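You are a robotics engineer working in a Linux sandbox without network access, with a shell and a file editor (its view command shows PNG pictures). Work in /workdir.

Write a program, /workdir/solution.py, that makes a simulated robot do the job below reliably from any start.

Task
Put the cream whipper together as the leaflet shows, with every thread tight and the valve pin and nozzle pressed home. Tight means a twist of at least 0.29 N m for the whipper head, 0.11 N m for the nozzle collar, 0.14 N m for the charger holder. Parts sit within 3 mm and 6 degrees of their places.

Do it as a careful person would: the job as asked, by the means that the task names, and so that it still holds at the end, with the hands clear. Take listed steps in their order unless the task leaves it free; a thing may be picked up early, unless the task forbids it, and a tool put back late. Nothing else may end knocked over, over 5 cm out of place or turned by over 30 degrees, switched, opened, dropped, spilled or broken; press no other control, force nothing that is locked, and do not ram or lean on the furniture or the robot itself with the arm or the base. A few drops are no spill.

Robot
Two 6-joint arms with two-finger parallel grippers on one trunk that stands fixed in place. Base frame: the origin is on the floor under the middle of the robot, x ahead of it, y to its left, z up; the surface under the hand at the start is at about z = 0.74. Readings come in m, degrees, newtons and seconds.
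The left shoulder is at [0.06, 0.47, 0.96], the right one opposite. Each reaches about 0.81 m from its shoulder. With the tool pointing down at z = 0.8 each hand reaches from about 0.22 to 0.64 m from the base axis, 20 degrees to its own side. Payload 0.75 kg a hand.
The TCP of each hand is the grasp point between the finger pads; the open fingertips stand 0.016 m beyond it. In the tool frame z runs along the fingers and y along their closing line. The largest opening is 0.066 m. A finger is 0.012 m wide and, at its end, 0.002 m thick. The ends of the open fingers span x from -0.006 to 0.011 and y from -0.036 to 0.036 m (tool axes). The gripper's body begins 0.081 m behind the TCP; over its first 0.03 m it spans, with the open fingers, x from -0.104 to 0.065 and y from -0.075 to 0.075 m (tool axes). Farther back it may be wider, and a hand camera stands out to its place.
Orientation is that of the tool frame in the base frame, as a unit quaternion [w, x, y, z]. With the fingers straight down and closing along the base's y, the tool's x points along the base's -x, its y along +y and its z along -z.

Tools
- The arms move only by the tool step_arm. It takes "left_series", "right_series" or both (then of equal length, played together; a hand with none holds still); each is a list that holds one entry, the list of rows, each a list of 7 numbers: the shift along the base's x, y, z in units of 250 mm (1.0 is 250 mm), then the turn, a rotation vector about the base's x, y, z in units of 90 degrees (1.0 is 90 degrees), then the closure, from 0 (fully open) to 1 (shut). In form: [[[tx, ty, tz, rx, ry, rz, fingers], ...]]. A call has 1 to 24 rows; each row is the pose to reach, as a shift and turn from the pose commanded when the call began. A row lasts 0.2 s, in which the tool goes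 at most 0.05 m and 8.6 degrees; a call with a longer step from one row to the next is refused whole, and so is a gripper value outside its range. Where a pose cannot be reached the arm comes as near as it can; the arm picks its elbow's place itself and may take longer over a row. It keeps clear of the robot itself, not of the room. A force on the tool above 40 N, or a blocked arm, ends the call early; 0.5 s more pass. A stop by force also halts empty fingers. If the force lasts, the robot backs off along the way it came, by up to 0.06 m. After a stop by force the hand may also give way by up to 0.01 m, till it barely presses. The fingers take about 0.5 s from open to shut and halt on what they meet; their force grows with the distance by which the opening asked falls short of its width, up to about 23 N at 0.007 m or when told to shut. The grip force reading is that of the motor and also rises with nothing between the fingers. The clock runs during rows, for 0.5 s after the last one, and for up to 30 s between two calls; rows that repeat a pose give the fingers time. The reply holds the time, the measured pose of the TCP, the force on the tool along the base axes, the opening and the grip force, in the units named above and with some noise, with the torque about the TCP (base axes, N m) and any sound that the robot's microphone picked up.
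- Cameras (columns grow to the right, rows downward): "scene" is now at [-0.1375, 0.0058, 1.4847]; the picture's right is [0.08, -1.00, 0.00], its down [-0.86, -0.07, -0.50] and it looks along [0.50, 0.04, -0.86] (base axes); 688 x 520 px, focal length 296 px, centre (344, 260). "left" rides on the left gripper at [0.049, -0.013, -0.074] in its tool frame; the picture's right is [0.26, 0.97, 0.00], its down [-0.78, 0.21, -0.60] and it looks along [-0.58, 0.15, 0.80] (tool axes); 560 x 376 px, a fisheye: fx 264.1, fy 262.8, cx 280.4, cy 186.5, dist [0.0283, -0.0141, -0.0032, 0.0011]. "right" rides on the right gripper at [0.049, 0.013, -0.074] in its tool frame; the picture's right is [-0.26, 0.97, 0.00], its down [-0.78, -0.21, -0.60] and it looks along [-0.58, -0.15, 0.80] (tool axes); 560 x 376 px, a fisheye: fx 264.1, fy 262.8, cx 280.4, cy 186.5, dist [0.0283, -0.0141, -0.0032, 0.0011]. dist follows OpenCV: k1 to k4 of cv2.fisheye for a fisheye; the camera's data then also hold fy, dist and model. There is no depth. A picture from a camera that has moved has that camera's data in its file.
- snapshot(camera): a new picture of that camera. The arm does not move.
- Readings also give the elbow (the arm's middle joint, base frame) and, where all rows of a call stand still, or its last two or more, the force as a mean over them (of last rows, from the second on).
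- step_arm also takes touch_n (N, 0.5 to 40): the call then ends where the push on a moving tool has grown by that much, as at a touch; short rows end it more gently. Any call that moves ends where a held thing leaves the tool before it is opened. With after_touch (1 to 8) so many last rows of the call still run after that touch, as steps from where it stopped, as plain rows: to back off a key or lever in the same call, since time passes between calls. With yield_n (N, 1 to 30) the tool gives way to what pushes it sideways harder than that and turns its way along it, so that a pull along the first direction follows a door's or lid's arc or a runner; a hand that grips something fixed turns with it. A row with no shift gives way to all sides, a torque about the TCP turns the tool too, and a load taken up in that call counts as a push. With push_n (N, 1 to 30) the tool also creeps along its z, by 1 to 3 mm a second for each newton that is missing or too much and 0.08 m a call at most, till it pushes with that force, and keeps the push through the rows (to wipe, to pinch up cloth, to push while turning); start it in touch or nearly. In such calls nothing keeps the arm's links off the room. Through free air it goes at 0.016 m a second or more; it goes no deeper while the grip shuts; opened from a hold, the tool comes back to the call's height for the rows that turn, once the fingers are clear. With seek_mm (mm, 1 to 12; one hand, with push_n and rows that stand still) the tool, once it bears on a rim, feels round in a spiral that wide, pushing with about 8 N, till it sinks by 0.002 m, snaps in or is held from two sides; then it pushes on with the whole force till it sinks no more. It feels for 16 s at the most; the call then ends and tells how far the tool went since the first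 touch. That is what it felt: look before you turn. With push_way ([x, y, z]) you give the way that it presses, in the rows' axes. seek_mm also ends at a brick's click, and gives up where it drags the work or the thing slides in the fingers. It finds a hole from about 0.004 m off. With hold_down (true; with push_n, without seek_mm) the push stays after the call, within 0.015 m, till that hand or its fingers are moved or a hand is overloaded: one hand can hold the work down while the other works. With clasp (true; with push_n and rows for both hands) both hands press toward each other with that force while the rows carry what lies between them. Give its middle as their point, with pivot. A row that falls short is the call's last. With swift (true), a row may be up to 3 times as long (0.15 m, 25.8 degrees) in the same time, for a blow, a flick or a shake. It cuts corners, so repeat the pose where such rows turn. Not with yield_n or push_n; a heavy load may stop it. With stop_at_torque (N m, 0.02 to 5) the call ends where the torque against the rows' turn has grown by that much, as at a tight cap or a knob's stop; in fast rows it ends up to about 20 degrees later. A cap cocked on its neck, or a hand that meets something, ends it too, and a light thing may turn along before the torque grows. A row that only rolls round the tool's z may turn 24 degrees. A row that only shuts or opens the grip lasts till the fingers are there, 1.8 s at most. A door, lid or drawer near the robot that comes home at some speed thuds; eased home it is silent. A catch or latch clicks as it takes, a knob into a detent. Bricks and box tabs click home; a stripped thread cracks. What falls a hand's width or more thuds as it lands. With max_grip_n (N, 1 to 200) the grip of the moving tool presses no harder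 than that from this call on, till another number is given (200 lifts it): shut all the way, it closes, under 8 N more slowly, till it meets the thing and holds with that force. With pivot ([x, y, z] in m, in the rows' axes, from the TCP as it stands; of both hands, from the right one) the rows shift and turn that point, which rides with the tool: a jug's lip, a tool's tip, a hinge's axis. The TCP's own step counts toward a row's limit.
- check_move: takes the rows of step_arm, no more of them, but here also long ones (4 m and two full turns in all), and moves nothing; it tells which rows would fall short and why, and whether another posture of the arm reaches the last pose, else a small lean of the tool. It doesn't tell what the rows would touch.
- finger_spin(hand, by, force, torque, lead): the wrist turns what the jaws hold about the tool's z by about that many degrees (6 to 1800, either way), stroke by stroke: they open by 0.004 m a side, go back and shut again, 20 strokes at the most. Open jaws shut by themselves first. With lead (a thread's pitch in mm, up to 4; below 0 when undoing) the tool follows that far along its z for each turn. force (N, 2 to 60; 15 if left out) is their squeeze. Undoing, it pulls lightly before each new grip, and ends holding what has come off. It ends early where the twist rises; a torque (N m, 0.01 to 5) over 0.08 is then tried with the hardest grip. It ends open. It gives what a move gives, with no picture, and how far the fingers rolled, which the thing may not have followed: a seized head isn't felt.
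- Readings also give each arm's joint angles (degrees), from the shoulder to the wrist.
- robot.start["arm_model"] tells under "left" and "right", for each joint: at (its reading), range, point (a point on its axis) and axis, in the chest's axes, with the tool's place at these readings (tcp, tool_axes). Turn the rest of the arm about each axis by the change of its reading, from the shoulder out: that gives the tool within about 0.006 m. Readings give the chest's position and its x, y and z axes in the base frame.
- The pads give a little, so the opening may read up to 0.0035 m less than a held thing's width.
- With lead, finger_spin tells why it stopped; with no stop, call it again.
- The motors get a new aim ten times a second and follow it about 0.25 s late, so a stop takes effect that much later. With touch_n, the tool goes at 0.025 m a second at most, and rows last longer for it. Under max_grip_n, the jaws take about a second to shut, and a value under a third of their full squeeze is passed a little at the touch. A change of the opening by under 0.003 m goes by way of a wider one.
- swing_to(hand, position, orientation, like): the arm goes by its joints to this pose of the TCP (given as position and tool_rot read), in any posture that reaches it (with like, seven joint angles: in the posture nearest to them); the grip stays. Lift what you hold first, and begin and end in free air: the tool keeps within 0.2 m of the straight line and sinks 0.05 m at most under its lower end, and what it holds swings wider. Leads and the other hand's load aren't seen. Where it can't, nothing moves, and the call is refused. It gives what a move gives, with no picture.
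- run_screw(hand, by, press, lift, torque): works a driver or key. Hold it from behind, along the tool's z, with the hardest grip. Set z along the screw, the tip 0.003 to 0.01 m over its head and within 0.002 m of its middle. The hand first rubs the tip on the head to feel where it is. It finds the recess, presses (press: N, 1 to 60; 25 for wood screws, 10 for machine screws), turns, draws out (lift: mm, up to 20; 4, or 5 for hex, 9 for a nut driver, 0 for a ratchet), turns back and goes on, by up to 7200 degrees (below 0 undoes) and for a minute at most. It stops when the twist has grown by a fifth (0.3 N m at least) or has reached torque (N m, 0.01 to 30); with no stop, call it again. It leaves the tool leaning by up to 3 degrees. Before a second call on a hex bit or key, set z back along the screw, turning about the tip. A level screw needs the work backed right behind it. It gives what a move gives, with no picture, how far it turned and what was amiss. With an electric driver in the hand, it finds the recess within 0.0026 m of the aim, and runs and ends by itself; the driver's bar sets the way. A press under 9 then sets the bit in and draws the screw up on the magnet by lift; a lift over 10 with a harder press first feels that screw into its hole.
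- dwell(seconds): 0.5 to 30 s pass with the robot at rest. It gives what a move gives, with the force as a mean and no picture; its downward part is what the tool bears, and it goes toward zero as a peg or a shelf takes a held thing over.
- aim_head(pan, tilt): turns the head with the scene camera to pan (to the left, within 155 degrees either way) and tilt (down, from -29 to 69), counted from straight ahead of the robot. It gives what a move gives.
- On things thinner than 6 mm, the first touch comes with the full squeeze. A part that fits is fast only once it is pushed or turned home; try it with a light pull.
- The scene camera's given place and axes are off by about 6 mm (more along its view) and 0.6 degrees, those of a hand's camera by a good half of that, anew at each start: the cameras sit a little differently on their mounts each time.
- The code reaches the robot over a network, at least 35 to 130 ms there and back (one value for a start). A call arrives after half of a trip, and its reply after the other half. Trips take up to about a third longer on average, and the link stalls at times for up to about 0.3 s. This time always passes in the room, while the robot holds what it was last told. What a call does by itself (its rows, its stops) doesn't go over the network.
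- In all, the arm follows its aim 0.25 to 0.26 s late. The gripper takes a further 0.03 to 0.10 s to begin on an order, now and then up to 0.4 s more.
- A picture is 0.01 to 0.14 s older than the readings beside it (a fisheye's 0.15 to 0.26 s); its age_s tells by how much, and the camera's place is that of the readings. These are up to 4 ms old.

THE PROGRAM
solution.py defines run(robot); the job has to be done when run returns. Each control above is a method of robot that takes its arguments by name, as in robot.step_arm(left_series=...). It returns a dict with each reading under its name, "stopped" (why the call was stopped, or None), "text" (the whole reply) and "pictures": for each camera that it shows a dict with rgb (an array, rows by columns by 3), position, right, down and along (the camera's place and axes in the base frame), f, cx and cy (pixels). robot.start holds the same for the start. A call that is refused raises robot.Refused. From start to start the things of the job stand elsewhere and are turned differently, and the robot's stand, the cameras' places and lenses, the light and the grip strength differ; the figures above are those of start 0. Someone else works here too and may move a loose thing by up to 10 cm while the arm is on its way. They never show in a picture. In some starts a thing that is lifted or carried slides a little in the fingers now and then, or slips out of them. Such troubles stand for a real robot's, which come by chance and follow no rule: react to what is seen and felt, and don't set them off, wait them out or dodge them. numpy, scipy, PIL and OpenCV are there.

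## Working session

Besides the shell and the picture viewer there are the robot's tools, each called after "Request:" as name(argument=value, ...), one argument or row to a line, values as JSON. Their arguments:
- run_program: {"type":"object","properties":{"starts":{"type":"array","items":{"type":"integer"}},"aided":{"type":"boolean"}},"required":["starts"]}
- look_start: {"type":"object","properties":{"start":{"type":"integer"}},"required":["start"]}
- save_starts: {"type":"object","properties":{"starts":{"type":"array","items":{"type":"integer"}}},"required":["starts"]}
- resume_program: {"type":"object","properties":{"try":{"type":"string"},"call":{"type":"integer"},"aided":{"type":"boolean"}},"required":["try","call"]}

Start 0 reads:
time_s: 0.0
left_position: [0.3163, 0.1567, 1.0371]
left_tool_rot: [-0.006, 0.001, 1.0, 0.006]
left_ft_force: [0.3, 0.8, 1.1]
left_moment: [-0.03, -0.02, 0.01]
left_gripper_width: 0.0655
left_grasp_force: 0.2
left_joint angles: [50.7, 9.5, 0.0, 82.3, 0.1, 89.2, 50.5]
left_elbow: [0.1259, 0.3859, 1.2481]
right_position: [0.3205, -0.1474, 1.0579]
right_tool_rot: [-0.004, -0.003, 1.0, -0.006]
right_ft_force: [0.9, 0.2, 0.4]
right_moment: [0.04, 0.0, 0.01]
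right_gripper_width: 0.0658
right_grasp_force: 0.1
right_joint angles: [51.1, 11.5, 0.0, 75.6, 0.0, 93.8, 50.7]
right_elbow: [0.1342, -0.3762, 1.2411]
chest position: [-0.0001, 0.0001, 0.9599]
chest axes: [[1.0, 0.0, 0.0], [0.0, 1.0, 0.0], [0.0, 0.0, 1.0]]
head pan, tilt: [4.7, 59.8]
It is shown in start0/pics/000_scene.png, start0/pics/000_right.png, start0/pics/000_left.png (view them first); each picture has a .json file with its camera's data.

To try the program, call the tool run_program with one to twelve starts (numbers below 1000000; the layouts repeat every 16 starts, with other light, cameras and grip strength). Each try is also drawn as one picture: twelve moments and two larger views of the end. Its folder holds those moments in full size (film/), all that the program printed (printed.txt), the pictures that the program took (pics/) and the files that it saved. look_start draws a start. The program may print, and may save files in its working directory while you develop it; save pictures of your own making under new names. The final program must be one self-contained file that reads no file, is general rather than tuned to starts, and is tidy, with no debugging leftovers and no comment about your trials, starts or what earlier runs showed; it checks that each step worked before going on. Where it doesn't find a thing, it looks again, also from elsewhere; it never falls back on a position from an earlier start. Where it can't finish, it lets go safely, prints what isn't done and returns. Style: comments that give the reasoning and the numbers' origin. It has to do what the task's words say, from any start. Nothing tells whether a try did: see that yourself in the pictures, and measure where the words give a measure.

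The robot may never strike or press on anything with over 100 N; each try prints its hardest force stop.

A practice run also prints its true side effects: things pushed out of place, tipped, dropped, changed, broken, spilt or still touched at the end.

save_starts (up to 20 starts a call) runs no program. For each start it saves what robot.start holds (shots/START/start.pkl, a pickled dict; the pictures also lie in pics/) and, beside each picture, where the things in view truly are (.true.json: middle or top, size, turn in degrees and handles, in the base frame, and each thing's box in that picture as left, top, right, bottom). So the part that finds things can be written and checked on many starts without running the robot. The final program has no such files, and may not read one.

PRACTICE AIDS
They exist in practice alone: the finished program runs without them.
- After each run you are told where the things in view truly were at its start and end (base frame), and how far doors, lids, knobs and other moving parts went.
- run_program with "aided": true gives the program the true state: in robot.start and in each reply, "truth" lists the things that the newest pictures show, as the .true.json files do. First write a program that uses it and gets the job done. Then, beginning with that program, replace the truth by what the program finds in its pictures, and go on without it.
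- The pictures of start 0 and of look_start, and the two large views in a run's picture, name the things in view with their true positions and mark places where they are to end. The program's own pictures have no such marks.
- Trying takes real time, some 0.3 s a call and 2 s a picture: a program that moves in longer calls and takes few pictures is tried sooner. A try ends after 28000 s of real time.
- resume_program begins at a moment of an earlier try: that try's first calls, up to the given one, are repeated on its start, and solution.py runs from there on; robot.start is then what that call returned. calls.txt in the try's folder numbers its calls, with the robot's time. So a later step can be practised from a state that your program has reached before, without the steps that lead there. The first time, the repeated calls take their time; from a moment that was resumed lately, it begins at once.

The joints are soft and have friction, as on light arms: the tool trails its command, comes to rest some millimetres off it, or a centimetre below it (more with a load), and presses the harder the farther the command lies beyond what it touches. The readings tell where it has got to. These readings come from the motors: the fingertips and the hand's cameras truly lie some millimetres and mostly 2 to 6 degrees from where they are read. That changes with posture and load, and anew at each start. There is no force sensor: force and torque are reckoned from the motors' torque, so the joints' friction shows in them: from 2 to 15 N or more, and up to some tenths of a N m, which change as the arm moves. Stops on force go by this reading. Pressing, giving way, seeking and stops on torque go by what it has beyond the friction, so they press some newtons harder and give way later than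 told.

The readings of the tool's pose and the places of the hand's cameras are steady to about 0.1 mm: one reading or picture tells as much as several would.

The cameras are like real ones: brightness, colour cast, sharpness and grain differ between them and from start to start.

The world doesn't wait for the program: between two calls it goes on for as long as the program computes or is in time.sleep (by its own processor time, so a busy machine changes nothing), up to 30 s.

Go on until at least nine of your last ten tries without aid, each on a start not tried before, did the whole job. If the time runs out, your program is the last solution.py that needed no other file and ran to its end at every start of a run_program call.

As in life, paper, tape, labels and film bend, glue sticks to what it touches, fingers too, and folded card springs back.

```bash
cd /workdir; ls -laR . | head -60; nproc; free -g; python3 -c "import cv2, numpy, scipy; print(cv2.__version__, numpy.__version__, scipy.__version__)"; cat start0/pics/*.json
```

```text
.:
total 16
drwxr-xr-x  4 agent agent 4096 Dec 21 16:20 .
drwxr-xr-x 22 root  root  4096 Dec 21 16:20 ..
drwxr-xr-x  2 agent agent 4096 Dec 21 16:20 pics
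drwxr-xr-x  3 agent agent 4096 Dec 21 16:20 start0

./pics:
total 8
drwxr-xr-x 2 agent agent 4096 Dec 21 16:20 .
drwxr-xr-x 4 agent agent 4096 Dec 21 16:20 ..

./start0:
total 12
drwxr-xr-x 3 agent agent 4096 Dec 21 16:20 .
drwxr-xr-x 4 agent agent 4096 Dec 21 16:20 ..
drwxr-xr-x 2 agent agent 4096 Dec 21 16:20 pics

./start0/pics:
total 952
drwxr-xr-x 2 agent agent   4096 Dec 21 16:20 .
drwxr-xr-x 3 agent agent   4096 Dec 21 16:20 ..
-rw-r--r-- 1 agent agent    273 Jan  1  1970 000_left.json
-rw-r--r-- 1 agent agent 266081 Jan  1  1970 000_left.png
-rw-r--r-- 1 agent agent    275 Jan  1  1970 000_right.json
-rw-r--r-- 1 agent agent 261781 Jan  1  1970 000_right.png
-rw-r--r-- 1 agent agent    199 Jan  1  1970 000_scene.json
-rw-r--r-- 1 agent agent 424288 Jan  1  1970 000_scene.png
2
               total        used        free      shared  buff/cache   available
Mem:               3           0           3           0           0           3
Swap:              0           0           0
4.12.0 2.3.5 1.16.1
{"position": [0.2674, 0.1427, 1.111], "right": [-0.2551, 0.9668, 0.0163], "down": [0.7832, 0.1968, 0.5898], "along": [0.567, 0.1632, -0.8073], "f": 264.1, "cx": 280.4, "cy": 186.5, "fy": 262.8, "dist": [0.0283, -0.0141, -0.0032, 0.0011], "model": "fisheye", "age_s": 0.178}{"position": [0.2725, -0.1337, 1.1317], "right": [0.2496, 0.9683, -0.012], "down": [0.7823, -0.1943, 0.5918], "along": [0.5708, -0.157, -0.806], "f": 264.1, "cx": 280.4, "cy": 186.5, "fy": 262.8, "dist": [0.0283, -0.0141, -0.0032, 0.0011], "model": "fisheye", "age_s": 0.231}{"position": [-0.1375, 0.0058, 1.4847], "right": [0.0822, -0.9966, 0.0], "down": [-0.8614, -0.0711, -0.5028], "along": [0.5011, 0.0414, -0.8644], "f": 296.3, "cx": 344.0, "cy": 260.0, "age_s": 0.041}
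```

View /workdir/start0/pics/000_scene.png

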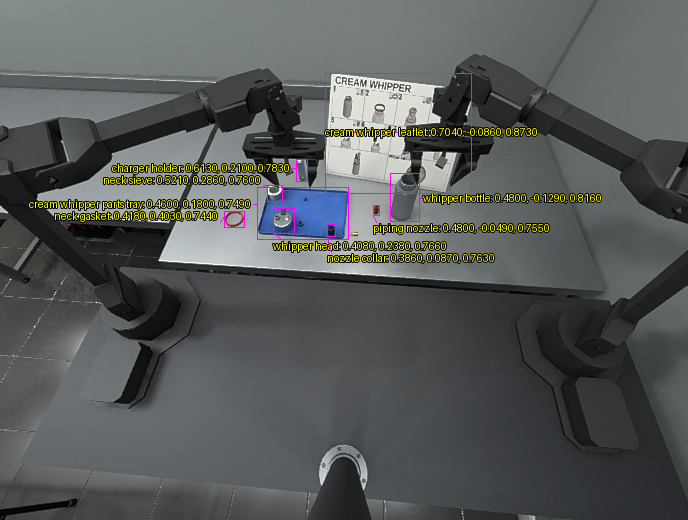

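View /workdir/start0/pics/000_right.png

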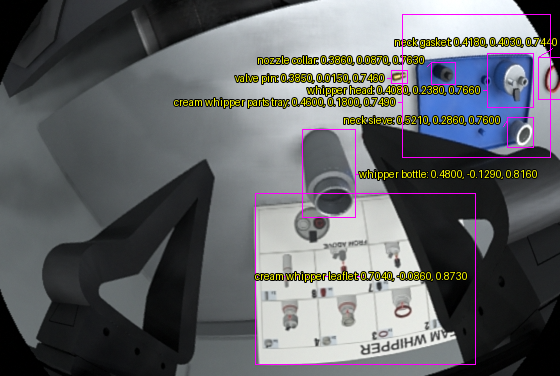

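View /workdir/start0/pics/000_left.png

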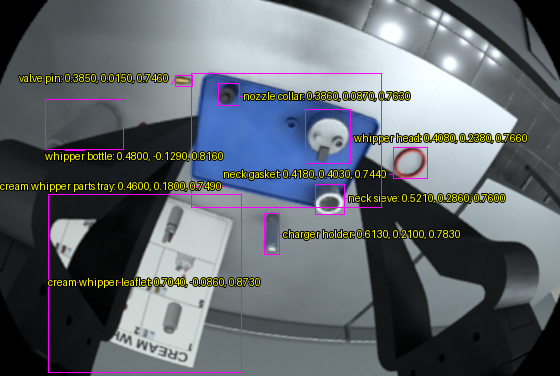

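Request:
save_starts(
  starts=[0,1,2,3,4,5,6,7,8,9,10,11,12,13,14,15],
)

```text
shots/0: start.pkl, pics/000_scene.true.json, pics/000_right.true.json, pics/000_left.true.json
shots/1: start.pkl, pics/000_scene.true.json, pics/000_right.true.json, pics/000_left.true.json
shots/2: start.pkl, pics/000_scene.true.json, pics/000_right.true.json, pics/000_left.true.json
shots/3: start.pkl, pics/000_scene.true.json, pics/000_right.true.json, pics/000_left.true.json
shots/4: start.pkl, pics/000_scene.true.json, pics/000_right.true.json, pics/000_left.true.json
shots/5: start.pkl, pics/000_scene.true.json, pics/000_right.true.json, pics/000_left.true.json
shots/6: start.pkl, pics/000_scene.true.json, pics/000_right.true.json, pics/000_left.true.json
shots/7: start.pkl, pics/000_scene.true.json, pics/000_right.true.json, pics/000_left.true.json
shots/8: start.pkl, pics/000_scene.true.json, pics/000_right.true.json, pics/000_left.true.json
shots/9: start.pkl, pics/000_scene.true.json, pics/000_right.true.json, pics/000_left.true.json
shots/10: start.pkl, pics/000_scene.true.json, pics/000_right.true.json, pics/000_left.true.json
shots/11: start.pkl, pics/000_scene.true.json, pics/000_right.true.json, pics/000_left.true.json
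shots/12: start.pkl, pics/000_scene.true.json, pics/000_right.true.json, pics/000_left.true.json
shots/13: start.pkl, pics/000_scene.true.json, pics/000_right.true.json, pics/000_left.true.json
shots/14: start.pkl, pics/000_scene.true.json, pics/000_right.true.json, pics/000_left.true.json
shots/15: start.pkl, pics/000_scene.true.json, pics/000_right.true.json, pics/000_left.true.json
```

```bash
cd /workdir; ls -la shots/0 shots/0/pics; cat shots/0/pics/000_scene.true.json; echo; python3 -c "
import pickle
s=pickle.load(open('shots/0/start.pkl','rb'))
for k,v in s.items():
    if k=='pictures':
        for c,p in v.items(): print(c,{a:(b.shape if a=='rgb' else b) for a,b in p.items()})
    else: print(k,':',v)
"
```

```text
shots/0:
total 2300
drwxr-xr-x  3 agent agent    4096 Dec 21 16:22 .
drwxr-xr-x 18 agent agent    4096 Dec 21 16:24 ..
drwxr-xr-x  2 agent agent    4096 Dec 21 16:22 pics
-rw-r--r--  1 agent agent 2341589 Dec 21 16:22 start.pkl

shots/0/pics:
total 940
drwxr-xr-x 2 agent agent   4096 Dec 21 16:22 .
drwxr-xr-x 3 agent agent   4096 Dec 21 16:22 ..
-rw-r--r-- 1 agent agent    273 Jan  1  1970 000_left.json
-rw-r--r-- 1 agent agent 253425 Jan  1  1970 000_left.png
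-rw-r--r-- 1 agent agent   1731 Jan  1  1970 000_left.true.json
-rw-r--r-- 1 agent agent    275 Jan  1  1970 000_right.json
-rw-r--r-- 1 agent agent 251067 Jan  1  1970 000_right.png
-rw-r--r-- 1 agent agent   1701 Jan  1  1970 000_right.true.json
-rw-r--r-- 1 agent agent    199 Jan  1  1970 000_scene.json
-rw-r--r-- 1 agent agent 420084 Jan  1  1970 000_scene.png
-rw-r--r-- 1 agent agent   1737 Jan  1  1970 000_scene.true.json
{"time_s": 0.0, "things": [{"name": "whipper bottle", "centre": [0.48, -0.129, 0.816], "size": [0.066, 0.066, 0.152], "yaw": 88.0, "tilt": 0, "foot_top_z": [0.74, 0.892], "box": [390, 173, 419, 221]}, {"name": "neck gasket", "centre": [0.418, 0.403, 0.744], "size": [0.06, 0.06, 0.008], "yaw": 1.0, "tilt": 0, "foot_top_z": [0.74, 0.748], "box": [224, 211, 244, 227]}, {"name": "neck sieve", "centre": [0.521, 0.286, 0.76], "size": [0.047, 0.047, 0.032], "yaw": 78.0, "tilt": 0, "foot_top_z": [0.744, 0.776], "box": [267, 185, 282, 201]}, {"name": "whipper head", "centre": [0.408, 0.238, 0.766], "size": [0.06, 0.066, 0.045], "yaw": -89.0, "tilt": 0, "foot_top_z": [0.744, 0.789], "box": [273, 208, 294, 233]}, {"name": "valve pin", "centre": [0.385, 0.015, 0.746], "size": [0.012, 0.012, 0.022], "yaw": 5.0, "tilt": 90, "foot_top_z": [0.739, 0.753]}, {"name": "nozzle collar", "centre": [0.386, 0.087, 0.763], "size": [0.024, 0.024, 0.039], "yaw": -143.0, "tilt": 0, "foot_top_z": [0.744, 0.783], "box": [327, 224, 335, 236]}, {"name": "piping nozzle", "centre": [0.48, -0.049, 0.755], "size": [0.018, 0.018, 0.03], "yaw": 19.0, "tilt": 0, "foot_top_z": [0.74, 0.77], "box": [373, 205, 379, 215]}, {"name": "charger holder", "centre": [0.613, 0.21, 0.783], "size": [0.025, 0.025, 0.087], "yaw": -116.0, "tilt": 0, "foot_top_z": [0.74, 0.827], "box": [296, 159, 307, 181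]}, {"name": "cream whipper parts tray", "centre": [0.46, 0.18, 0.749], "size": [0.27, 0.19, 0.018], "yaw": -90.0, "tilt": 0, "foot_top_z": [0.74, 0.758], "box": [257, 187, 348, 239]}, {"name": "cream whipper leaflet", "centre": [0.704, -0.086, 0.873], "size": [0.42, 0.193, 0.265], "yaw": -98.0, "tilt": 0, "foot_top_z": [0.74, 1.005], "box": [325, 73, 471, 193]}]}
stopped : None
text : time_s: 0.0
left_position: [0.3163, 0.1567, 1.0371]
left_tool_rot: [-0.006, 0.001, 1.0, 0.006]
left_ft_force: [0.3, 0.8, 1.1]
left_moment: [-0.03, -0.02, 0.01]
left_gripper_width: 0.0655
left_grasp_force: 0.2
left_joint angles: [50.7, 9.5, 0.0, 82.3, 0.1, 89.2, 50.5]
left_elbow: [0.1259, 0.3859, 1.2481]
right_position: [0.3205, -0.1474, 1.0579]
right_tool_rot: [-0.004, -0.003, 1.0, -0.006]
right_ft_force: [0.9, 0.2, 0.4]
right_moment: [0.04, 0.0, 0.01]
right_gripper_width: 0.0658
right_grasp_force: 0.1
right_joint angles: [51.1, 11.5, 0.0, 75.6, 0.0, 93.8, 50.7]
right_elbow: [0.1342, -0.3762, 1.2411]
chest position: [-0.0001, 0.0001, 0.9599]
chest axes: [[1.0, 0.0, 0.0], [0.0, 1.0, 0.0], [0.0, 0.0, 1.0]]
head pan, tilt: [4.7, 59.8]
time_s : 0.0
left_position : [0.3163, 0.1567, 1.0371]
left_tool_rot : [-0.006, 0.001, 1.0, 0.006]
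left_ft_force : [0.3, 0.8, 1.1]
left_moment : [-0.03, -0.02, 0.01]
left_gripper_width : 0.0655
left_grasp_force : 0.2
left_joint angles : [50.7, 9.5, 0.0, 82.3, 0.1, 89.2, 50.5]
left_elbow : [0.1259, 0.3859, 1.2481]
right_position : [0.3205, -0.1474, 1.0579]
right_tool_rot : [-0.004, -0.003, 1.0, -0.006]
right_ft_force : [0.9, 0.2, 0.4]
right_moment : [0.04, 0.0, 0.01]
right_gripper_width : 0.0658
right_grasp_force : 0.1
right_joint angles : [51.1, 11.5, 0.0, 75.6, 0.0, 93.8, 50.7]
right_elbow : [0.1342, -0.3762, 1.2411]
chest position : [-0.0001, 0.0001, 0.9599]
chest axes : [[1.0, 0.0, 0.0], [0.0, 1.0, 0.0], [0.0, 0.0, 1.0]]
head pan, tilt : [4.7, 59.8]
scene {'position': array([-0.1375,  0.0058,  1.4847]), 'right': array([ 0.0822, -0.9966,  0.    ]), 'down': array([-0.8614, -0.0711, -0.5028]), 'along': array([ 0.5011,  0.0414, -0.8644]), 'f': 296.3, 'cx': 344.0, 'cy': 260.0, 'age_s': 0.041, 'rgb': (520, 688, 3)}
right {'position': array([ 0.2725, -0.1337,  1.1317]), 'right': array([ 0.2496,  0.9683, -0.012 ]), 'down': array([ 0.7823, -0.1943,  0.5918]), 'along': array([ 0.5708, -0.157 , -0.806 ]), 'f': 264.1, 'cx': 280.4, 'cy': 186.5, 'fy': 262.8, 'dist': array([ 0.0283, -0.0141, -0.0032,  0.0011]), 'model': 'fisheye', 'age_s': 0.231, 'rgb': (376, 560, 3)}
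left {'position': array([0.2674, 0.1427, 1.111 ]), 'right': array([-0.2551,  0.9668,  0.0163]), 'down': array([0.7832, 0.1968, 0.5898]), 'along': array([ 0.567 ,  0.1632, -0.8073]), 'f': 264.1, 'cx': 280.4, 'cy': 186.5, 'fy': 262.8, 'dist': array([ 0.0283, -0.0141, -0.0032,  0.0011]), 'model': 'fisheye', 'age_s': 0.178, 'rgb': (376, 560, 3)}
arm_model : {'left': {'at': [50.66, 9.52, 0.0, 82.26, 0.14, 89.22, 50.51], 'range': [[-175.0, 175.0], [-104.0, 70.0], [0.0, 0.0], [2.0, 178.0], [-175.0, 175.0], [-105.0, 126.0], [-175.0, 175.0]], 'point': [[0.06, 0.47, -0.048], [0.06, 0.47, 0.0], [0.06, 0.47, 0.0], [0.1287, 0.3862, 0.286], [0.2554, 0.2316, 0.2798], [0.3187, 0.1543, 0.2767], [0.3174, 0.1555, 0.172]], 'axis': [[0.0, 0.0, -1.0], [0.7734, 0.6339, 0.0], [0.0, 0.0, 0.0], [0.7734, 0.6339, 0.0], [-0.6336, 0.7731, 0.0311], [0.7734, 0.6339, -0.0024], [0.0129, -0.012, 0.9998]], 'slides': [False, False, False, False, False, False, False], 'tcp': [0.3162, 0.1567, 0.077], 'tool_axes': [[-0.9999, 0.0017, 0.0121], [0.0019, 0.9999, 0.012], [-0.0121, 0.012, -0.9999]]}, 'right': {'at': [51.09, 11.47, 0.0, 75.58, -0.01, 93.79, 50.73], 'range': [[-175.0, 175.0], [-104.0, 70.0], [0.0, 0.0], [2.0, 178.0], [-175.0, 175.0], [-105.0, 126.0], [-175.0, 175.0]], 'point': [[0.06, -0.47, -0.0481], [0.06, -0.47, 0.0], [0.06, -0.47, 0.0], [0.1341, -0.3782, 0.2822], [0.2596, -0.2227, 0.2925], [0.3223, -0.145, 0.2976], [0.3213, -0.1462, 0.1929]], 'axis': [[0.0, 0.0, 1.0], [-0.7782, 0.6281, 0.0], [0.0, 0.0, 0.0], [-0.7782, 0.6281, 0.0], [0.6272, 0.7771, 0.0514], [-0.7782, 0.6281, -0.0001], [-0.0091, -0.0114, -0.9999]], 'slides': [False, False, False, False, False, False, False], 'tcp': [0.3206, -0.1473, 0.0979], 'tool_axes': [[-1.0, -0.0054, 0.0083], [-0.0055, 0.9999, -0.0114], [-0.0083, -0.0114, -0.9999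]]}}
```

```bash
cd /workdir; python3 -c "
import json,glob
for s in range(16):
    d={}
    for c in ['scene','left','right']:
        t=json.load(open(f'shots/{s}/pics/000_{c}.true.json'))
        items=t if isinstance(t,list) else t.get('things',t)
        for it in items: d[it['name']]=it
    print('---',s)
    for k in sorted(d): print('  ',{a:b for a,b in d[k].items() if a!='box'})
" | head -120
```

```text
--- 0
   {'name': 'charger holder', 'centre': [0.613, 0.21, 0.783], 'size': [0.025, 0.025, 0.087], 'yaw': -116.0, 'tilt': 0, 'foot_top_z': [0.74, 0.827]}
   {'name': 'cream whipper leaflet', 'centre': [0.704, -0.086, 0.873], 'size': [0.42, 0.193, 0.265], 'yaw': -98.0, 'tilt': 0, 'foot_top_z': [0.74, 1.005]}
   {'name': 'cream whipper parts tray', 'centre': [0.46, 0.18, 0.749], 'size': [0.27, 0.19, 0.018], 'yaw': -90.0, 'tilt': 0, 'foot_top_z': [0.74, 0.758]}
   {'name': 'neck gasket', 'centre': [0.418, 0.403, 0.744], 'size': [0.06, 0.06, 0.008], 'yaw': 1.0, 'tilt': 0, 'foot_top_z': [0.74, 0.748]}
   {'name': 'neck sieve', 'centre': [0.521, 0.286, 0.76], 'size': [0.047, 0.047, 0.032], 'yaw': 78.0, 'tilt': 0, 'foot_top_z': [0.744, 0.776]}
   {'name': 'nozzle collar', 'centre': [0.386, 0.087, 0.763], 'size': [0.024, 0.024, 0.039], 'yaw': -143.0, 'tilt': 0, 'foot_top_z': [0.744, 0.783]}
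   {'name': 'piping nozzle', 'centre': [0.48, -0.049, 0.755], 'size': [0.018, 0.018, 0.03], 'yaw': 19.0, 'tilt': 0, 'foot_top_z': [0.74, 0.77]}
   {'name': 'valve pin', 'centre': [0.385, 0.015, 0.746], 'size': [0.012, 0.012, 0.022], 'yaw': 5.0, 'tilt': 90, 'foot_top_z': [0.739, 0.753]}
   {'name': 'whipper bottle', 'centre': [0.48, -0.129, 0.816], 'size': [0.066, 0.066, 0.152], 'yaw': 88.0, 'tilt': 0, 'foot_top_z': [0.74, 0.892]}
   {'name': 'whipper head', 'centre': [0.408, 0.238, 0.766], 'size': [0.06, 0.066, 0.045], 'yaw': -89.0, 'tilt': 0, 'foot_top_z': [0.744, 0.789]}
--- 1
   {'name': 'charger holder', 'centre': [0.281, 0.103, 0.783], 'size': [0.025, 0.025, 0.087], 'yaw': 51.0, 'tilt': 0, 'foot_top_z': [0.74, 0.827]}
   {'name': 'cream whipper leaflet', 'centre': [0.645, -0.07, 0.873], 'size': [0.42, 0.193, 0.265], 'yaw': -85.0, 'tilt': 0, 'foot_top_z': [0.74, 1.005]}
   {'name': 'cream whipper parts tray', 'centre': [0.41, 0.13, 0.749], 'size': [0.27, 0.19, 0.018], 'yaw': -90.0, 'tilt': 0, 'foot_top_z': [0.74, 0.758]}
   {'name': 'neck gasket', 'centre': [0.368, 0.174, 0.748], 'size': [0.06, 0.06, 0.008], 'yaw': 97.0, 'tilt': 0, 'foot_top_z': [0.744, 0.752]}
   {'name': 'neck sieve', 'centre': [0.458, 0.22, 0.76], 'size': [0.047, 0.047, 0.032], 'yaw': -56.0, 'tilt': 0, 'foot_top_z': [0.744, 0.776]}
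   {'name': 'nozzle collar', 'centre': [0.539, 0.224, 0.76], 'size': [0.024, 0.024, 0.039], 'yaw': -19.0, 'tilt': 0, 'foot_top_z': [0.74, 0.779]}
   {'name': 'piping nozzle', 'centre': [0.479, -0.192, 0.755], 'size': [0.018, 0.018, 0.03], 'yaw': -83.0, 'tilt': 0, 'foot_top_z': [0.74, 0.77]}
   {'name': 'valve pin', 'centre': [0.263, 0.008, 0.751], 'size': [0.012, 0.012, 0.022], 'yaw': 65.0, 'tilt': 0, 'foot_top_z': [0.74, 0.762]}
   {'name': 'whipper bottle', 'centre': [0.341, -0.13, 0.816], 'size': [0.066, 0.066, 0.152], 'yaw': 74.0, 'tilt': 0, 'foot_top_z': [0.74, 0.892]}
   {'name': 'whipper head', 'centre': [0.441, 0.036, 0.766], 'size': [0.06, 0.066, 0.045], 'yaw': -134.0, 'tilt': 0, 'foot_top_z': [0.744, 0.789]}
--- 2
   {'name': 'charger holder', 'centre': [0.439, -0.166, 0.783], 'size': [0.025, 0.025, 0.087], 'yaw': -174.0, 'tilt': 0, 'foot_top_z': [0.74, 0.827]}
   {'name': 'cream whipper parts tray', 'centre': [0.46, 0.03, 0.749], 'size': [0.27, 0.19, 0.018], 'yaw': -90.0, 'tilt': 0, 'foot_top_z': [0.74, 0.758]}
   {'name': 'neck gasket', 'centre': [0.42, 0.11, 0.748], 'size': [0.06, 0.06, 0.008], 'yaw': -90.0, 'tilt': 0, 'foot_top_z': [0.744, 0.752]}
   {'name': 'neck sieve', 'centre': [0.518, 0.109, 0.76], 'size': [0.047, 0.047, 0.032], 'yaw': -111.0, 'tilt': 0, 'foot_top_z': [0.744, 0.776]}
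   {'name': 'nozzle collar', 'centre': [0.299, 0.077, 0.76], 'size': [0.024, 0.024, 0.039], 'yaw': 152.0, 'tilt': 0, 'foot_top_z': [0.74, 0.779]}
   {'name': 'piping nozzle', 'centre': [0.328, -0.25, 0.755], 'size': [0.018, 0.018, 0.03], 'yaw': -131.0, 'tilt': 0, 'foot_top_z': [0.74, 0.77]}
   {'name': 'valve pin', 'centre': [0.295, 0.031, 0.751], 'size': [0.012, 0.012, 0.022], 'yaw': -149.0, 'tilt': 0, 'foot_top_z': [0.74, 0.762]}
   {'name': 'whipper bottle', 'centre': [0.453, -0.29, 0.816], 'size': [0.066, 0.066, 0.152], 'yaw': -126.0, 'tilt': 0, 'foot_top_z': [0.74, 0.892]}
   {'name': 'whipper head', 'centre': [0.521, -0.178, 0.762], 'size': [0.06, 0.066, 0.045], 'yaw': -94.0, 'tilt': 0, 'foot_top_z': [0.74, 0.785]}
--- 3
   {'name': 'charger holder', 'centre': [0.308, 0.177, 0.783], 'size': [0.025, 0.025, 0.087], 'yaw': 145.0, 'tilt': 0, 'foot_top_z': [0.74, 0.827]}
   {'name': 'cream whipper leaflet', 'centre': [0.665, -0.228, 0.873], 'size': [0.42, 0.193, 0.265], 'yaw': -89.0, 'tilt': 0, 'foot_top_z': [0.74, 1.005]}
   {'name': 'cream whipper parts tray', 'centre': [0.41, 0.03, 0.749], 'size': [0.27, 0.19, 0.018], 'yaw': -90.0, 'tilt': 0, 'foot_top_z': [0.74, 0.758]}
   {'name': 'neck gasket', 'centre': [0.43, -0.039, 0.748], 'size': [0.06, 0.06, 0.008], 'yaw': 94.0, 'tilt': 0, 'foot_top_z': [0.744, 0.752]}
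   {'name': 'neck sieve', 'centre': [0.36, 0.099, 0.76], 'size': [0.047, 0.047, 0.032], 'yaw': -112.0, 'tilt': 0, 'foot_top_z': [0.744, 0.776]}
   {'name': 'nozzle collar', 'centre': [0.52, 0.21, 0.76], 'size': [0.024, 0.024, 0.039], 'yaw': -7.0, 'tilt': 0, 'foot_top_z': [0.74, 0.779]}
   {'name': 'piping nozzle', 'centre': [0.436, 0.091, 0.759], 'size': [0.018, 0.018, 0.03], 'yaw': 125.0, 'tilt': 0, 'foot_top_z': [0.744, 0.774]}
   {'name': 'valve pin', 'centre': [0.587, 0.055, 0.751], 'size': [0.012, 0.012, 0.022], 'yaw': -45.0, 'tilt': 0, 'foot_top_z': [0.74, 0.762]}
   {'name': 'whipper bottle', 'centre': [0.311, -0.193, 0.816], 'size': [0.066, 0.066, 0.152], 'yaw': 59.0, 'tilt': 0, 'foot_top_z': [0.74, 0.892]}
   {'name': 'whipper head', 'centre': [0.434, -0.238, 0.762], 'size': [0.06, 0.066, 0.045], 'yaw': -94.0, 'tilt': 0, 'foot_top_z': [0.74, 0.785]}
--- 4
   {'name': 'charger holder', 'centre': [0.459, -0.126, 0.783], 'size': [0.025, 0.025, 0.087], 'yaw': 147.0, 'tilt': 0, 'foot_top_z': [0.74, 0.827]}
   {'name': 'cream whipper leaflet', 'centre': [0.665, -0.061, 0.873], 'size': [0.42, 0.193, 0.265], 'yaw': -93.0, 'tilt': 0, 'foot_top_z': [0.74, 1.005]}
   {'name': 'cream whipper parts tray', 'centre': [0.417, 0.134, 0.749], 'size': [0.27, 0.19, 0.018], 'yaw': -91.0, 'tilt': 0, 'foot_top_z': [0.74, 0.758]}
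   {'name': 'neck gasket', 'centre': [0.356, 0.18, 0.748], 'size': [0.06, 0.06, 0.008], 'yaw': 170.0, 'tilt': 0, 'foot_top_z': [0.744, 0.752]}
   {'name': 'neck sieve', 'centre': [0.499, -0.057, 0.756], 'size': [0.047, 0.047, 0.032], 'yaw': 41.0, 'tilt': 0, 'foot_top_z': [0.74, 0.772]}
   {'name': 'nozzle collar', 'centre': [0.432, 0.319, 0.76], 'size': [0.024, 0.024, 0.039], 'yaw': 149.0, 'tilt': 0, 'foot_top_z': [0.74, 0.779]}
   {'name': 'piping nozzle', 'centre': [0.428, 0.197, 0.759], 'size': [0.018, 0.018, 0.03], 'yaw': 180.0, 'tilt': 0, 'foot_top_z': [0.744, 0.774]}
   {'name': 'valve pin', 'centre': [0.309, 0.018, 0.751], 'size': [0.012, 0.012, 0.022], 'yaw': -54.0, 'tilt': 0, 'foot_top_z': [0.74, 0.762]}
   {'name': 'whipper bottle', 'centre': [0.467, -0.193, 0.816], 'size': [0.066, 0.066, 0.152], 'yaw': 86.0, 'tilt': 0, 'foot_top_z': [0.74, 0.892]}
   {'name': 'whipper head', 'centre': [0.339, -0.043, 0.762], 'size': [0.06, 0.066, 0.045], 'yaw': 108.0, 'tilt': 0, 'foot_top_z': [0.74, 0.785]}
--- 5
   {'name': 'charger holder', 'centre': [0.519, 0.241, 0.783], 'size': [0.025, 0.025, 0.087], 'yaw': -92.0, 'tilt': 0, 'foot_top_z': [0.74, 0.827]}
   {'name': 'cream whipper leaflet', 'centre': [0.636, -0.044, 0.873], 'size': [0.42, 0.193, 0.265], 'yaw': -93.0, 'tilt': 0, 'foot_top_z': [0.74, 1.005]}
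   {'name': 'cream whipper parts tray', 'centre': [0.41, 0.13, 0.749], 'size': [0.27, 0.19, 0.018], 'yaw': -90.0, 'tilt': 0, 'foot_top_z': [0.74, 0.758]}
   {'name': 'neck gasket', 'centre': [0.37, 0.21, 0.748], 'size': [0.06, 0.06, 0.008], 'yaw': -90.0, 'tilt': 0, 'foot_top_z': [0.744, 0.752]}
   {'name': 'neck sieve', 'centre': [0.294, 0.31, 0.756], 'size': [0.047, 0.047, 0.032], 'yaw': -98.0, 'tilt': 0, 'foot_top_z': [0.74, 0.772]}
   {'name': 'nozzle collar', 'centre': [0.346, -0.149, 0.76], 'size': [0.024, 0.024, 0.039], 'yaw': 161.0, 'tilt': 0, 'foot_top_z': [0.74, 0.779]}
   {'name': 'piping nozzle', 'centre': [0.479, 0.009, 0.759], 'size': [0.018, 0.018, 0.03], 'yaw': 71.0, 'tilt': 0, 'foot_top_z': [0.744, 0.774]}
   {'name': 'valve pin', 'centre': [0.451, -0.18, 0.751], 'size': [0.012, 0.012, 0.022], 'yaw': 107.0, 'tilt': 0, 'foot_top_z': [0.74, 0.762]}
   {'name': 'whipper bottle', 'centre': [0.438, -0.112, 0.816], 'size': [0.066, 0.066, 0.152], 'yaw': 180.0, 'tilt': 0, 'foot_top_z': [0.74, 0.892]}
   {'name': 'whipper head', 'centre': [0.444, 0.079, 0.766], 'size': [0.06, 0.066, 0.045], 'yaw': 17.0, 'tilt': 0, 'foot_top_z': [0.744, 0.789]}
--- 6
   {'name': 'charger holder', 'centre': [0.433, 0.364, 0.783], 'size': [0.025, 0.025, 0.087], 'yaw': -95.0, 'tilt': 0, 'foot_top_z': [0.74, 0.827]}
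   {'name': 'cream whipper parts tray', 'centre': [0.46, 0.18, 0.749], 'size': [0.27, 0.19, 0.018], 'yaw': -90.0, 'tilt': 0, 'foot_top_z': [0.74, 0.758]}
   {'name': 'neck gasket', 'centre': [0.44, 0.277, 0.748], 'size': [0.06, 0.06, 0.008], 'yaw': 146.0, 'tilt': 0, 'foot_top_z': [0.744, 0.752]}
   {'name': 'neck sieve', 'centre': [0.628, 0.253, 0.756], 'size': [0.047, 0.047, 0.032], 'yaw': -177.0, 'tilt': 0, 'foot_top_z': [0.74, 0.772]}
   {'name': 'nozzle collar', 'centre': [0.544, -0.061, 0.76], 'size': [0.024, 0.024, 0.039], 'yaw': 75.0, 'tilt': 0, 'foot_top_z': [0.74, 0.779]}
   {'name': 'piping nozzle', 'centre': [0.499, 0.177, 0.759], 'size': [0.018, 0.018, 0.03], 'yaw': 38.0, 'tilt': 0, 'foot_top_z': [0.744, 0.774]}
   {'name': 'valve pin', 'centre': [0.468, -0.14, 0.751], 'size': [0.012, 0.012, 0.022], 'yaw': 4.0, 'tilt': 0, 'foot_top_z': [0.74, 0.762]}
   {'name': 'whipper bottle', 'centre': [0.335, -0.122, 0.816], 'size': [0.066, 0.066, 0.152], 'yaw': 12.0, 'tilt': 0, 'foot_top_z': [0.74, 0.892]}
   {'name': 'whipper head', 'centre': [0.442, -0.08, 0.762], 'size': [0.06, 0.066, 0.045], 'yaw': -13.0, 'tilt': 0, 'foot_top_z': [0.74, 0.785]}
--- 7
   {'name': 'charger holder', 'centre': [0.379, 0.273, 0.783], 'size': [0.025, 0.025, 0.087], 'yaw': -11.0, 'tilt': 0, 'foot_top_z': [0.74, 0.827]}
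   {'name': 'cream whipper leaflet', 'centre': [0.614, -0.146, 0.873], 'size': [0.42, 0.193, 0.265], 'yaw': -85.0, 'tilt': 0, 'foot_top_z': [0.74, 1.005]}
   {'name': 'cream whipper parts tray', 'centre': [0.36, 0.08, 0.749], 'size': [0.27, 0.19, 0.018], 'yaw': -90.0, 'tilt': 0, 'foot_top_z': [0.74, 0.758]}
   {'name': 'neck gasket', 'centre': [0.29, 0.281, 0.744], 'size': [0.06, 0.06, 0.008], 'yaw': 24.0, 'tilt': 0, 'foot_top_z': [0.74, 0.748]}
   {'name': 'neck sieve', 'centre': [0.308, 0.116, 0.76], 'size': [0.047, 0.047, 0.032], 'yaw': 172.0, 'tilt': 0, 'foot_top_z': [0.744, 0.776]}
   {'name': 'nozzle collar', 'centre': [0.502, 0.145, 0.76], 'size': [0.024, 0.024, 0.039], 'yaw': -128.0, 'tilt': 0, 'foot_top_z': [0.74, 0.779]}
   {'name': 'piping nozzle', 'centre': [0.364, -0.07, 0.755], 'size': [0.018, 0.018, 0.03], 'yaw': -19.0, 'tilt': 0, 'foot_top_z': [0.74, 0.77]}
   {'name': 'valve pin', 'centre': [0.297, -0.063, 0.751], 'size': [0.012, 0.012, 0.022], 'yaw': 145.0, 'tilt': 0, 'foot_top_z': [0.74, 0.762]}
   {'name': 'whipper bottle', 'centre': [0.316, -0.14, 0.816], 'size': [0.066, 0.066, 0.152], 'yaw': -7.0, 'tilt': 0, 'foot_top_z': [0.74, 0.892]}
   {'name': 'whipper head', 'centre': [0.436, -0.113, 0.762], 'size': [0.06, 0.066, 0.045], 'yaw': -43.0, 'tilt': 0, 'foot_top_z': [0.74, 0.785]}
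--- 8
   {'name': 'charger holder', 'centre': [0.52, -0.107, 0.783], 'size': [0.025, 0.025, 0.087], 'yaw': 166.0, 'tilt': 0, 'foot_top_z': [0.74, 0.827]}
   {'name': 'cream whipper leaflet', 'centre': [0.703, -0.225, 0.873], 'size': [0.42, 0.193, 0.265], 'yaw': -95.0, 'tilt': 0, 'foot_top_z': [0.74, 1.005]}
   {'name': 'cream whipper parts tray', 'centre': [0.46, 0.08, 0.749], 'size': [0.27, 0.19, 0.018], 'yaw': -90.0, 'tilt': 0, 'foot_top_z': [0.74, 0.758]}
   {'name': 'neck gasket', 'centre': [0.517, 0.265, 0.744], 'size': [0.06, 0.06, 0.008], 'yaw': -133.0, 'tilt': 0, 'foot_top_z': [0.74, 0.748]}
   {'name': 'neck sieve', 'centre': [0.342, 0.265, 0.756], 'size': [0.047, 0.047, 0.032], 'yaw': 106.0, 'tilt': 0, 'foot_top_z': [0.74, 0.772]}
   {'name': 'nozzle collar', 'centre': [0.446, -0.234, 0.76], 'size': [0.024, 0.024, 0.039], 'yaw': 47.0, 'tilt': 0, 'foot_top_z': [0.74, 0.779]}
   {'name': 'piping nozzle', 'centre': [0.399, -0.012, 0.759], 'size': [0.018, 0.018, 0.03], 'yaw': -23.0, 'tilt': 0, 'foot_top_z': [0.744, 0.774]}
   {'name': 'valve pin', 'centre': [0.356, -0.112, 0.751], 'size': [0.012, 0.012, 0.022], 'yaw': -158.0, 'tilt': 0, 'foot_top_z': [0.74, 0.762]}
   {'name': 'whipper bottle', 'centre': [0.363, -0.199, 0.816], 'size': [0.066, 0.066, 0.152], 'yaw': 92.0, 'tilt': 0, 'foot_top_z': [0.74, 0.892]}
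   {'name': 'whipper head', 'centre': [0.515, -0.009, 0.766], 'size': [0.06, 0.066, 0.045], 'yaw': -62.0, 'tilt': 0, 'foot_top_z': [0.744, 0.789]}
--- 9
   {'name': 'charger holder', 'centre': [0.311, -0.137, 0.783], 'size': [0.025, 0.025, 0.087], 'yaw': 103.0, 'tilt': 0, 'foot_top_z': [0.74, 0.827]}
   {'name': 'cream whipper leaflet', 'centre': [0.644, -0.138, 0.873], 'size': [0.42, 0.193, 0.265], 'yaw': -86.0, 'tilt': 0, 'foot_top_z': [0.74, 1.005]}
   {'name': 'cream whipper parts tray', 'centre': [0.41, 0.13, 0.749], 'size': [0.27, 0.19, 0.018], 'yaw': -90.0, 'tilt': 0, 'foot_top_z': [0.74, 0.758]}
   {'name': 'neck gasket', 'centre': [0.37, 0.21, 0.748], 'size': [0.06, 0.06, 0.008], 'yaw': -90.0, 'tilt': 0, 'foot_top_z': [0.744, 0.752]}
   {'name': 'neck sieve', 'centre': [0.545, 0.302, 0.756], 'size': [0.047, 0.047, 0.032], 'yaw': 174.0, 'tilt': 0, 'foot_top_z': [0.74, 0.772]}
   {'name': 'nozzle collar', 'centre': [0.263, -0.107, 0.76], 'size': [0.024, 0.024, 0.039], 'yaw': -176.0, 'tilt': 0, 'foot_top_z': [0.74, 0.779]}
   {'name': 'piping nozzle', 'centre': [0.305, -0.087, 0.755], 'size': [0.018, 0.018, 0.03], 'yaw': 93.0, 'tilt': 0, 'foot_top_z': [0.74, 0.77]}
   {'name': 'valve pin', 'centre': [0.564, 0.167, 0.751], 'size': [0.012, 0.012, 0.022], 'yaw': 99.0, 'tilt': 0, 'foot_top_z': [0.74, 0.762]}
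   {'name': 'whipper bottle', 'centre': [0.44, -0.109, 0.816], 'size': [0.066, 0.066, 0.152], 'yaw': 158.0, 'tilt': 0, 'foot_top_z': [0.74, 0.892]}
   {'name': 'whipper head', 'centre': [0.454, 0.073, 0.766], 'size': [0.06, 0.066, 0.045], 'yaw': -169.0, 'tilt': 0, 'foot_top_z': [0.744, 0.789]}
--- 10
   {'name': 'charger holder', 'centre': [0.54, 0.004, 0.783], 'size': [0.025, 0.025, 0.087], 'yaw': 58.0, 'tilt': 0, 'foot_top_z': [0.74, 0.827]}
   {'name': 'cream whipper leaflet', 'centre': [0.69, -0.15, 0.873], 'size': [0.42, 0.193, 0.265], 'yaw': -86.0, 'tilt': 0, 'foot_top_z': [0.74, 1.005]}
   {'name': 'cream whipper parts tray', 'centre': [0.46, 0.18, 0.749], 'size': [0.27, 0.19, 0.018], 'yaw': -90.0, 'tilt': 0, 'foot_top_z': [0.74, 0.758]}
   {'name': 'neck gasket', 'centre': [0.504, 0.249, 0.748], 'size': [0.06, 0.06, 0.008], 'yaw': 83.0, 'tilt': 0, 'foot_top_z': [0.744, 0.752]}
   {'name': 'neck sieve', 'centre': [0.309, 0.319, 0.756], 'size': [0.047, 0.047, 0.032], 'yaw': 36.0, 'tilt': 0, 'foot_top_z': [0.74, 0.772]}
   {'name': 'nozzle collar', 'centre': [0.423, 0.073, 0.763], 'size': [0.024, 0.024, 0.039], 'yaw': -17.0, 'tilt': 0, 'foot_top_z': [0.744, 0.783]}
   {'name': 'piping nozzle', 'centre': [0.625, 0.192, 0.755], 'size': [0.018, 0.018, 0.03], 'yaw': -132.0, 'tilt': 0, 'foot_top_z': [0.74, 0.77]}
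   {'name': 'valve pin', 'centre': [0.587, 0.188, 0.751], 'size': [0.012, 0.012, 0.022], 'yaw': 115.0, 'tilt': 0, 'foot_top_z': [0.74, 0.762]}
   {'name': 'whipper bottle', 'centre': [0.43, -0.15, 0.816], 'size': [0.066, 0.066, 0.152], 'yaw': 11.0, 'tilt': 0, 'foot_top_z': [0.74, 0.892]}
   {'name': 'whipper head', 'centre': [0.488, 0.105, 0.766], 'size': [0.06, 0.066, 0.045], 'yaw': -90.0, 'tilt': 0, 'foot_top_z': [0.744, 0.789]}
--- 11Exception ignored on flushing sys.stdout:
BrokenPipeError: [Errno 32] Broken pipe
```

```bash
cd /workdir; python3 -c "
import cv2, numpy as np
ims=[]
for s in range(16):
    im=cv2.imread(f'shots/{s}/pics/000_scene.png')
    ims.append(im[40:330,130:560])
g=np.vstack([np.hstack(ims[i*4:i*4+4]) for i in range(4)])
cv2.imwrite('pics/all_scene.png',g)
im=cv2.imread('shots/0/pics/000_right.png')
im=cv2.rotate(im,cv2.ROTATE_180)
cv2.imwrite('pics/a.png',cv2.resize(im,None,fx=2.5,fy=2.5,interpolation=cv2.INTER_CUBIC))
"
python3 - <<'E'
import json
for s in range(11,16):
    d={}
    for c in ['scene','left','right']:
        t=json.load(open(f'/workdir/shots/{s}/pics/000_{c}.true.json'))
        for it in t['things']: d[it['name']]=it
    print('---',s)
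    for k in sorted(d): print('  ',k,d[k]['centre'],d[k]['yaw'],d[k]['tilt'])
E
```

```text
--- 11
   charger holder [0.35, -0.056, 0.783] 16.0 0
   cream whipper parts tray [0.46, 0.13, 0.749] -90.0 0
   neck gasket [0.537, 0.313, 0.744] 143.0 0
   neck sieve [0.537, -0.079, 0.756] 9.0 0
   nozzle collar [0.474, -0.244, 0.76] -17.0 0
   piping nozzle [0.305, 0.298, 0.755] -66.0 0
   valve pin [0.337, 0.221, 0.746] -91.0 90
   whipper bottle [0.442, -0.071, 0.816] 127.0 0
   whipper head [0.495, 0.124, 0.766] -172.0 0
--- 12
   charger holder [0.434, -0.247, 0.783] -22.0 0
   cream whipper leaflet [0.579, -0.189, 0.873] -92.0 0
   neck gasket [0.362, 0.114, 0.748] 75.0 0
   neck sieve [0.411, 0.015, 0.76] -52.0 0
   nozzle collar [0.28, -0.054, 0.763] -119.0 0
   piping nozzle [0.309, -0.251, 0.755] -18.0 0
   valve pin [0.342, -0.265, 0.751] -176.0 0
   whipper bottle [0.301, -0.149, 0.816] -129.0 0
   whipper head [0.529, 0.097, 0.762] -79.0 0
--- 13
   charger holder [0.484, 0.215, 0.783] -14.0 0
   cream whipper leaflet [0.575, -0.039, 0.873] -89.0 0
   cream whipper parts tray [0.36, 0.13, 0.749] -90.0 0
   neck gasket [0.265, 0.328, 0.744] 164.0 0
   neck sieve [0.511, 0.311, 0.756] 14.0 0
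   nozzle collar [0.44, -0.069, 0.76] 99.0 0
   piping nozzle [0.283, 0.112, 0.759] -124.0 0
   valve pin [0.431, 0.152, 0.755] 32.0 0
   whipper bottle [0.326, -0.075, 0.816] 89.0 0
   whipper head [0.335, 0.209, 0.766] 82.0 0
--- 14
   charger holder [0.624, 0.21, 0.783] 44.0 0
   cream whipper leaflet [0.63, -0.146, 0.873] -88.0 0
   cream whipper parts tray [0.392, 0.204, 0.749] -87.0 0
   neck gasket [0.399, 0.262, 0.748] -165.0 0
   neck sieve [0.298, 0.359, 0.756] 115.0 0
   nozzle collar [0.341, 0.083, 0.763] 158.0 0
   piping nozzle [0.367, -0.108, 0.755] 10.0 0
   valve pin [0.446, -0.098, 0.751] -127.0 0
   whipper bottle [0.447, -0.023, 0.816] -154.0 0
   whipper head [0.412, 0.101, 0.766] -174.0 0
--- 15
   charger holder [0.563, 0.25, 0.783] 46.0 0
   cream whipper leaflet [0.669, -0.041, 0.873] -79.0 0
   cream whipper parts tray [0.41, 0.13, 0.749] -90.0 0
   neck gasket [0.438, 0.19, 0.748] -149.0 0
   neck sieve [0.407, 0.287, 0.756] 12.0 0
   nozzle collar [0.347, 0.044, 0.763] -69.0 0
   piping nozzle [0.359, -0.047, 0.755] 52.0 0
   valve pin [0.274, -0.037, 0.751] -84.0 0
   whipper bottle [0.434, -0.158, 0.816] -14.0 0
   whipper head [0.454, 0.064, 0.766] 158.0 0
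```

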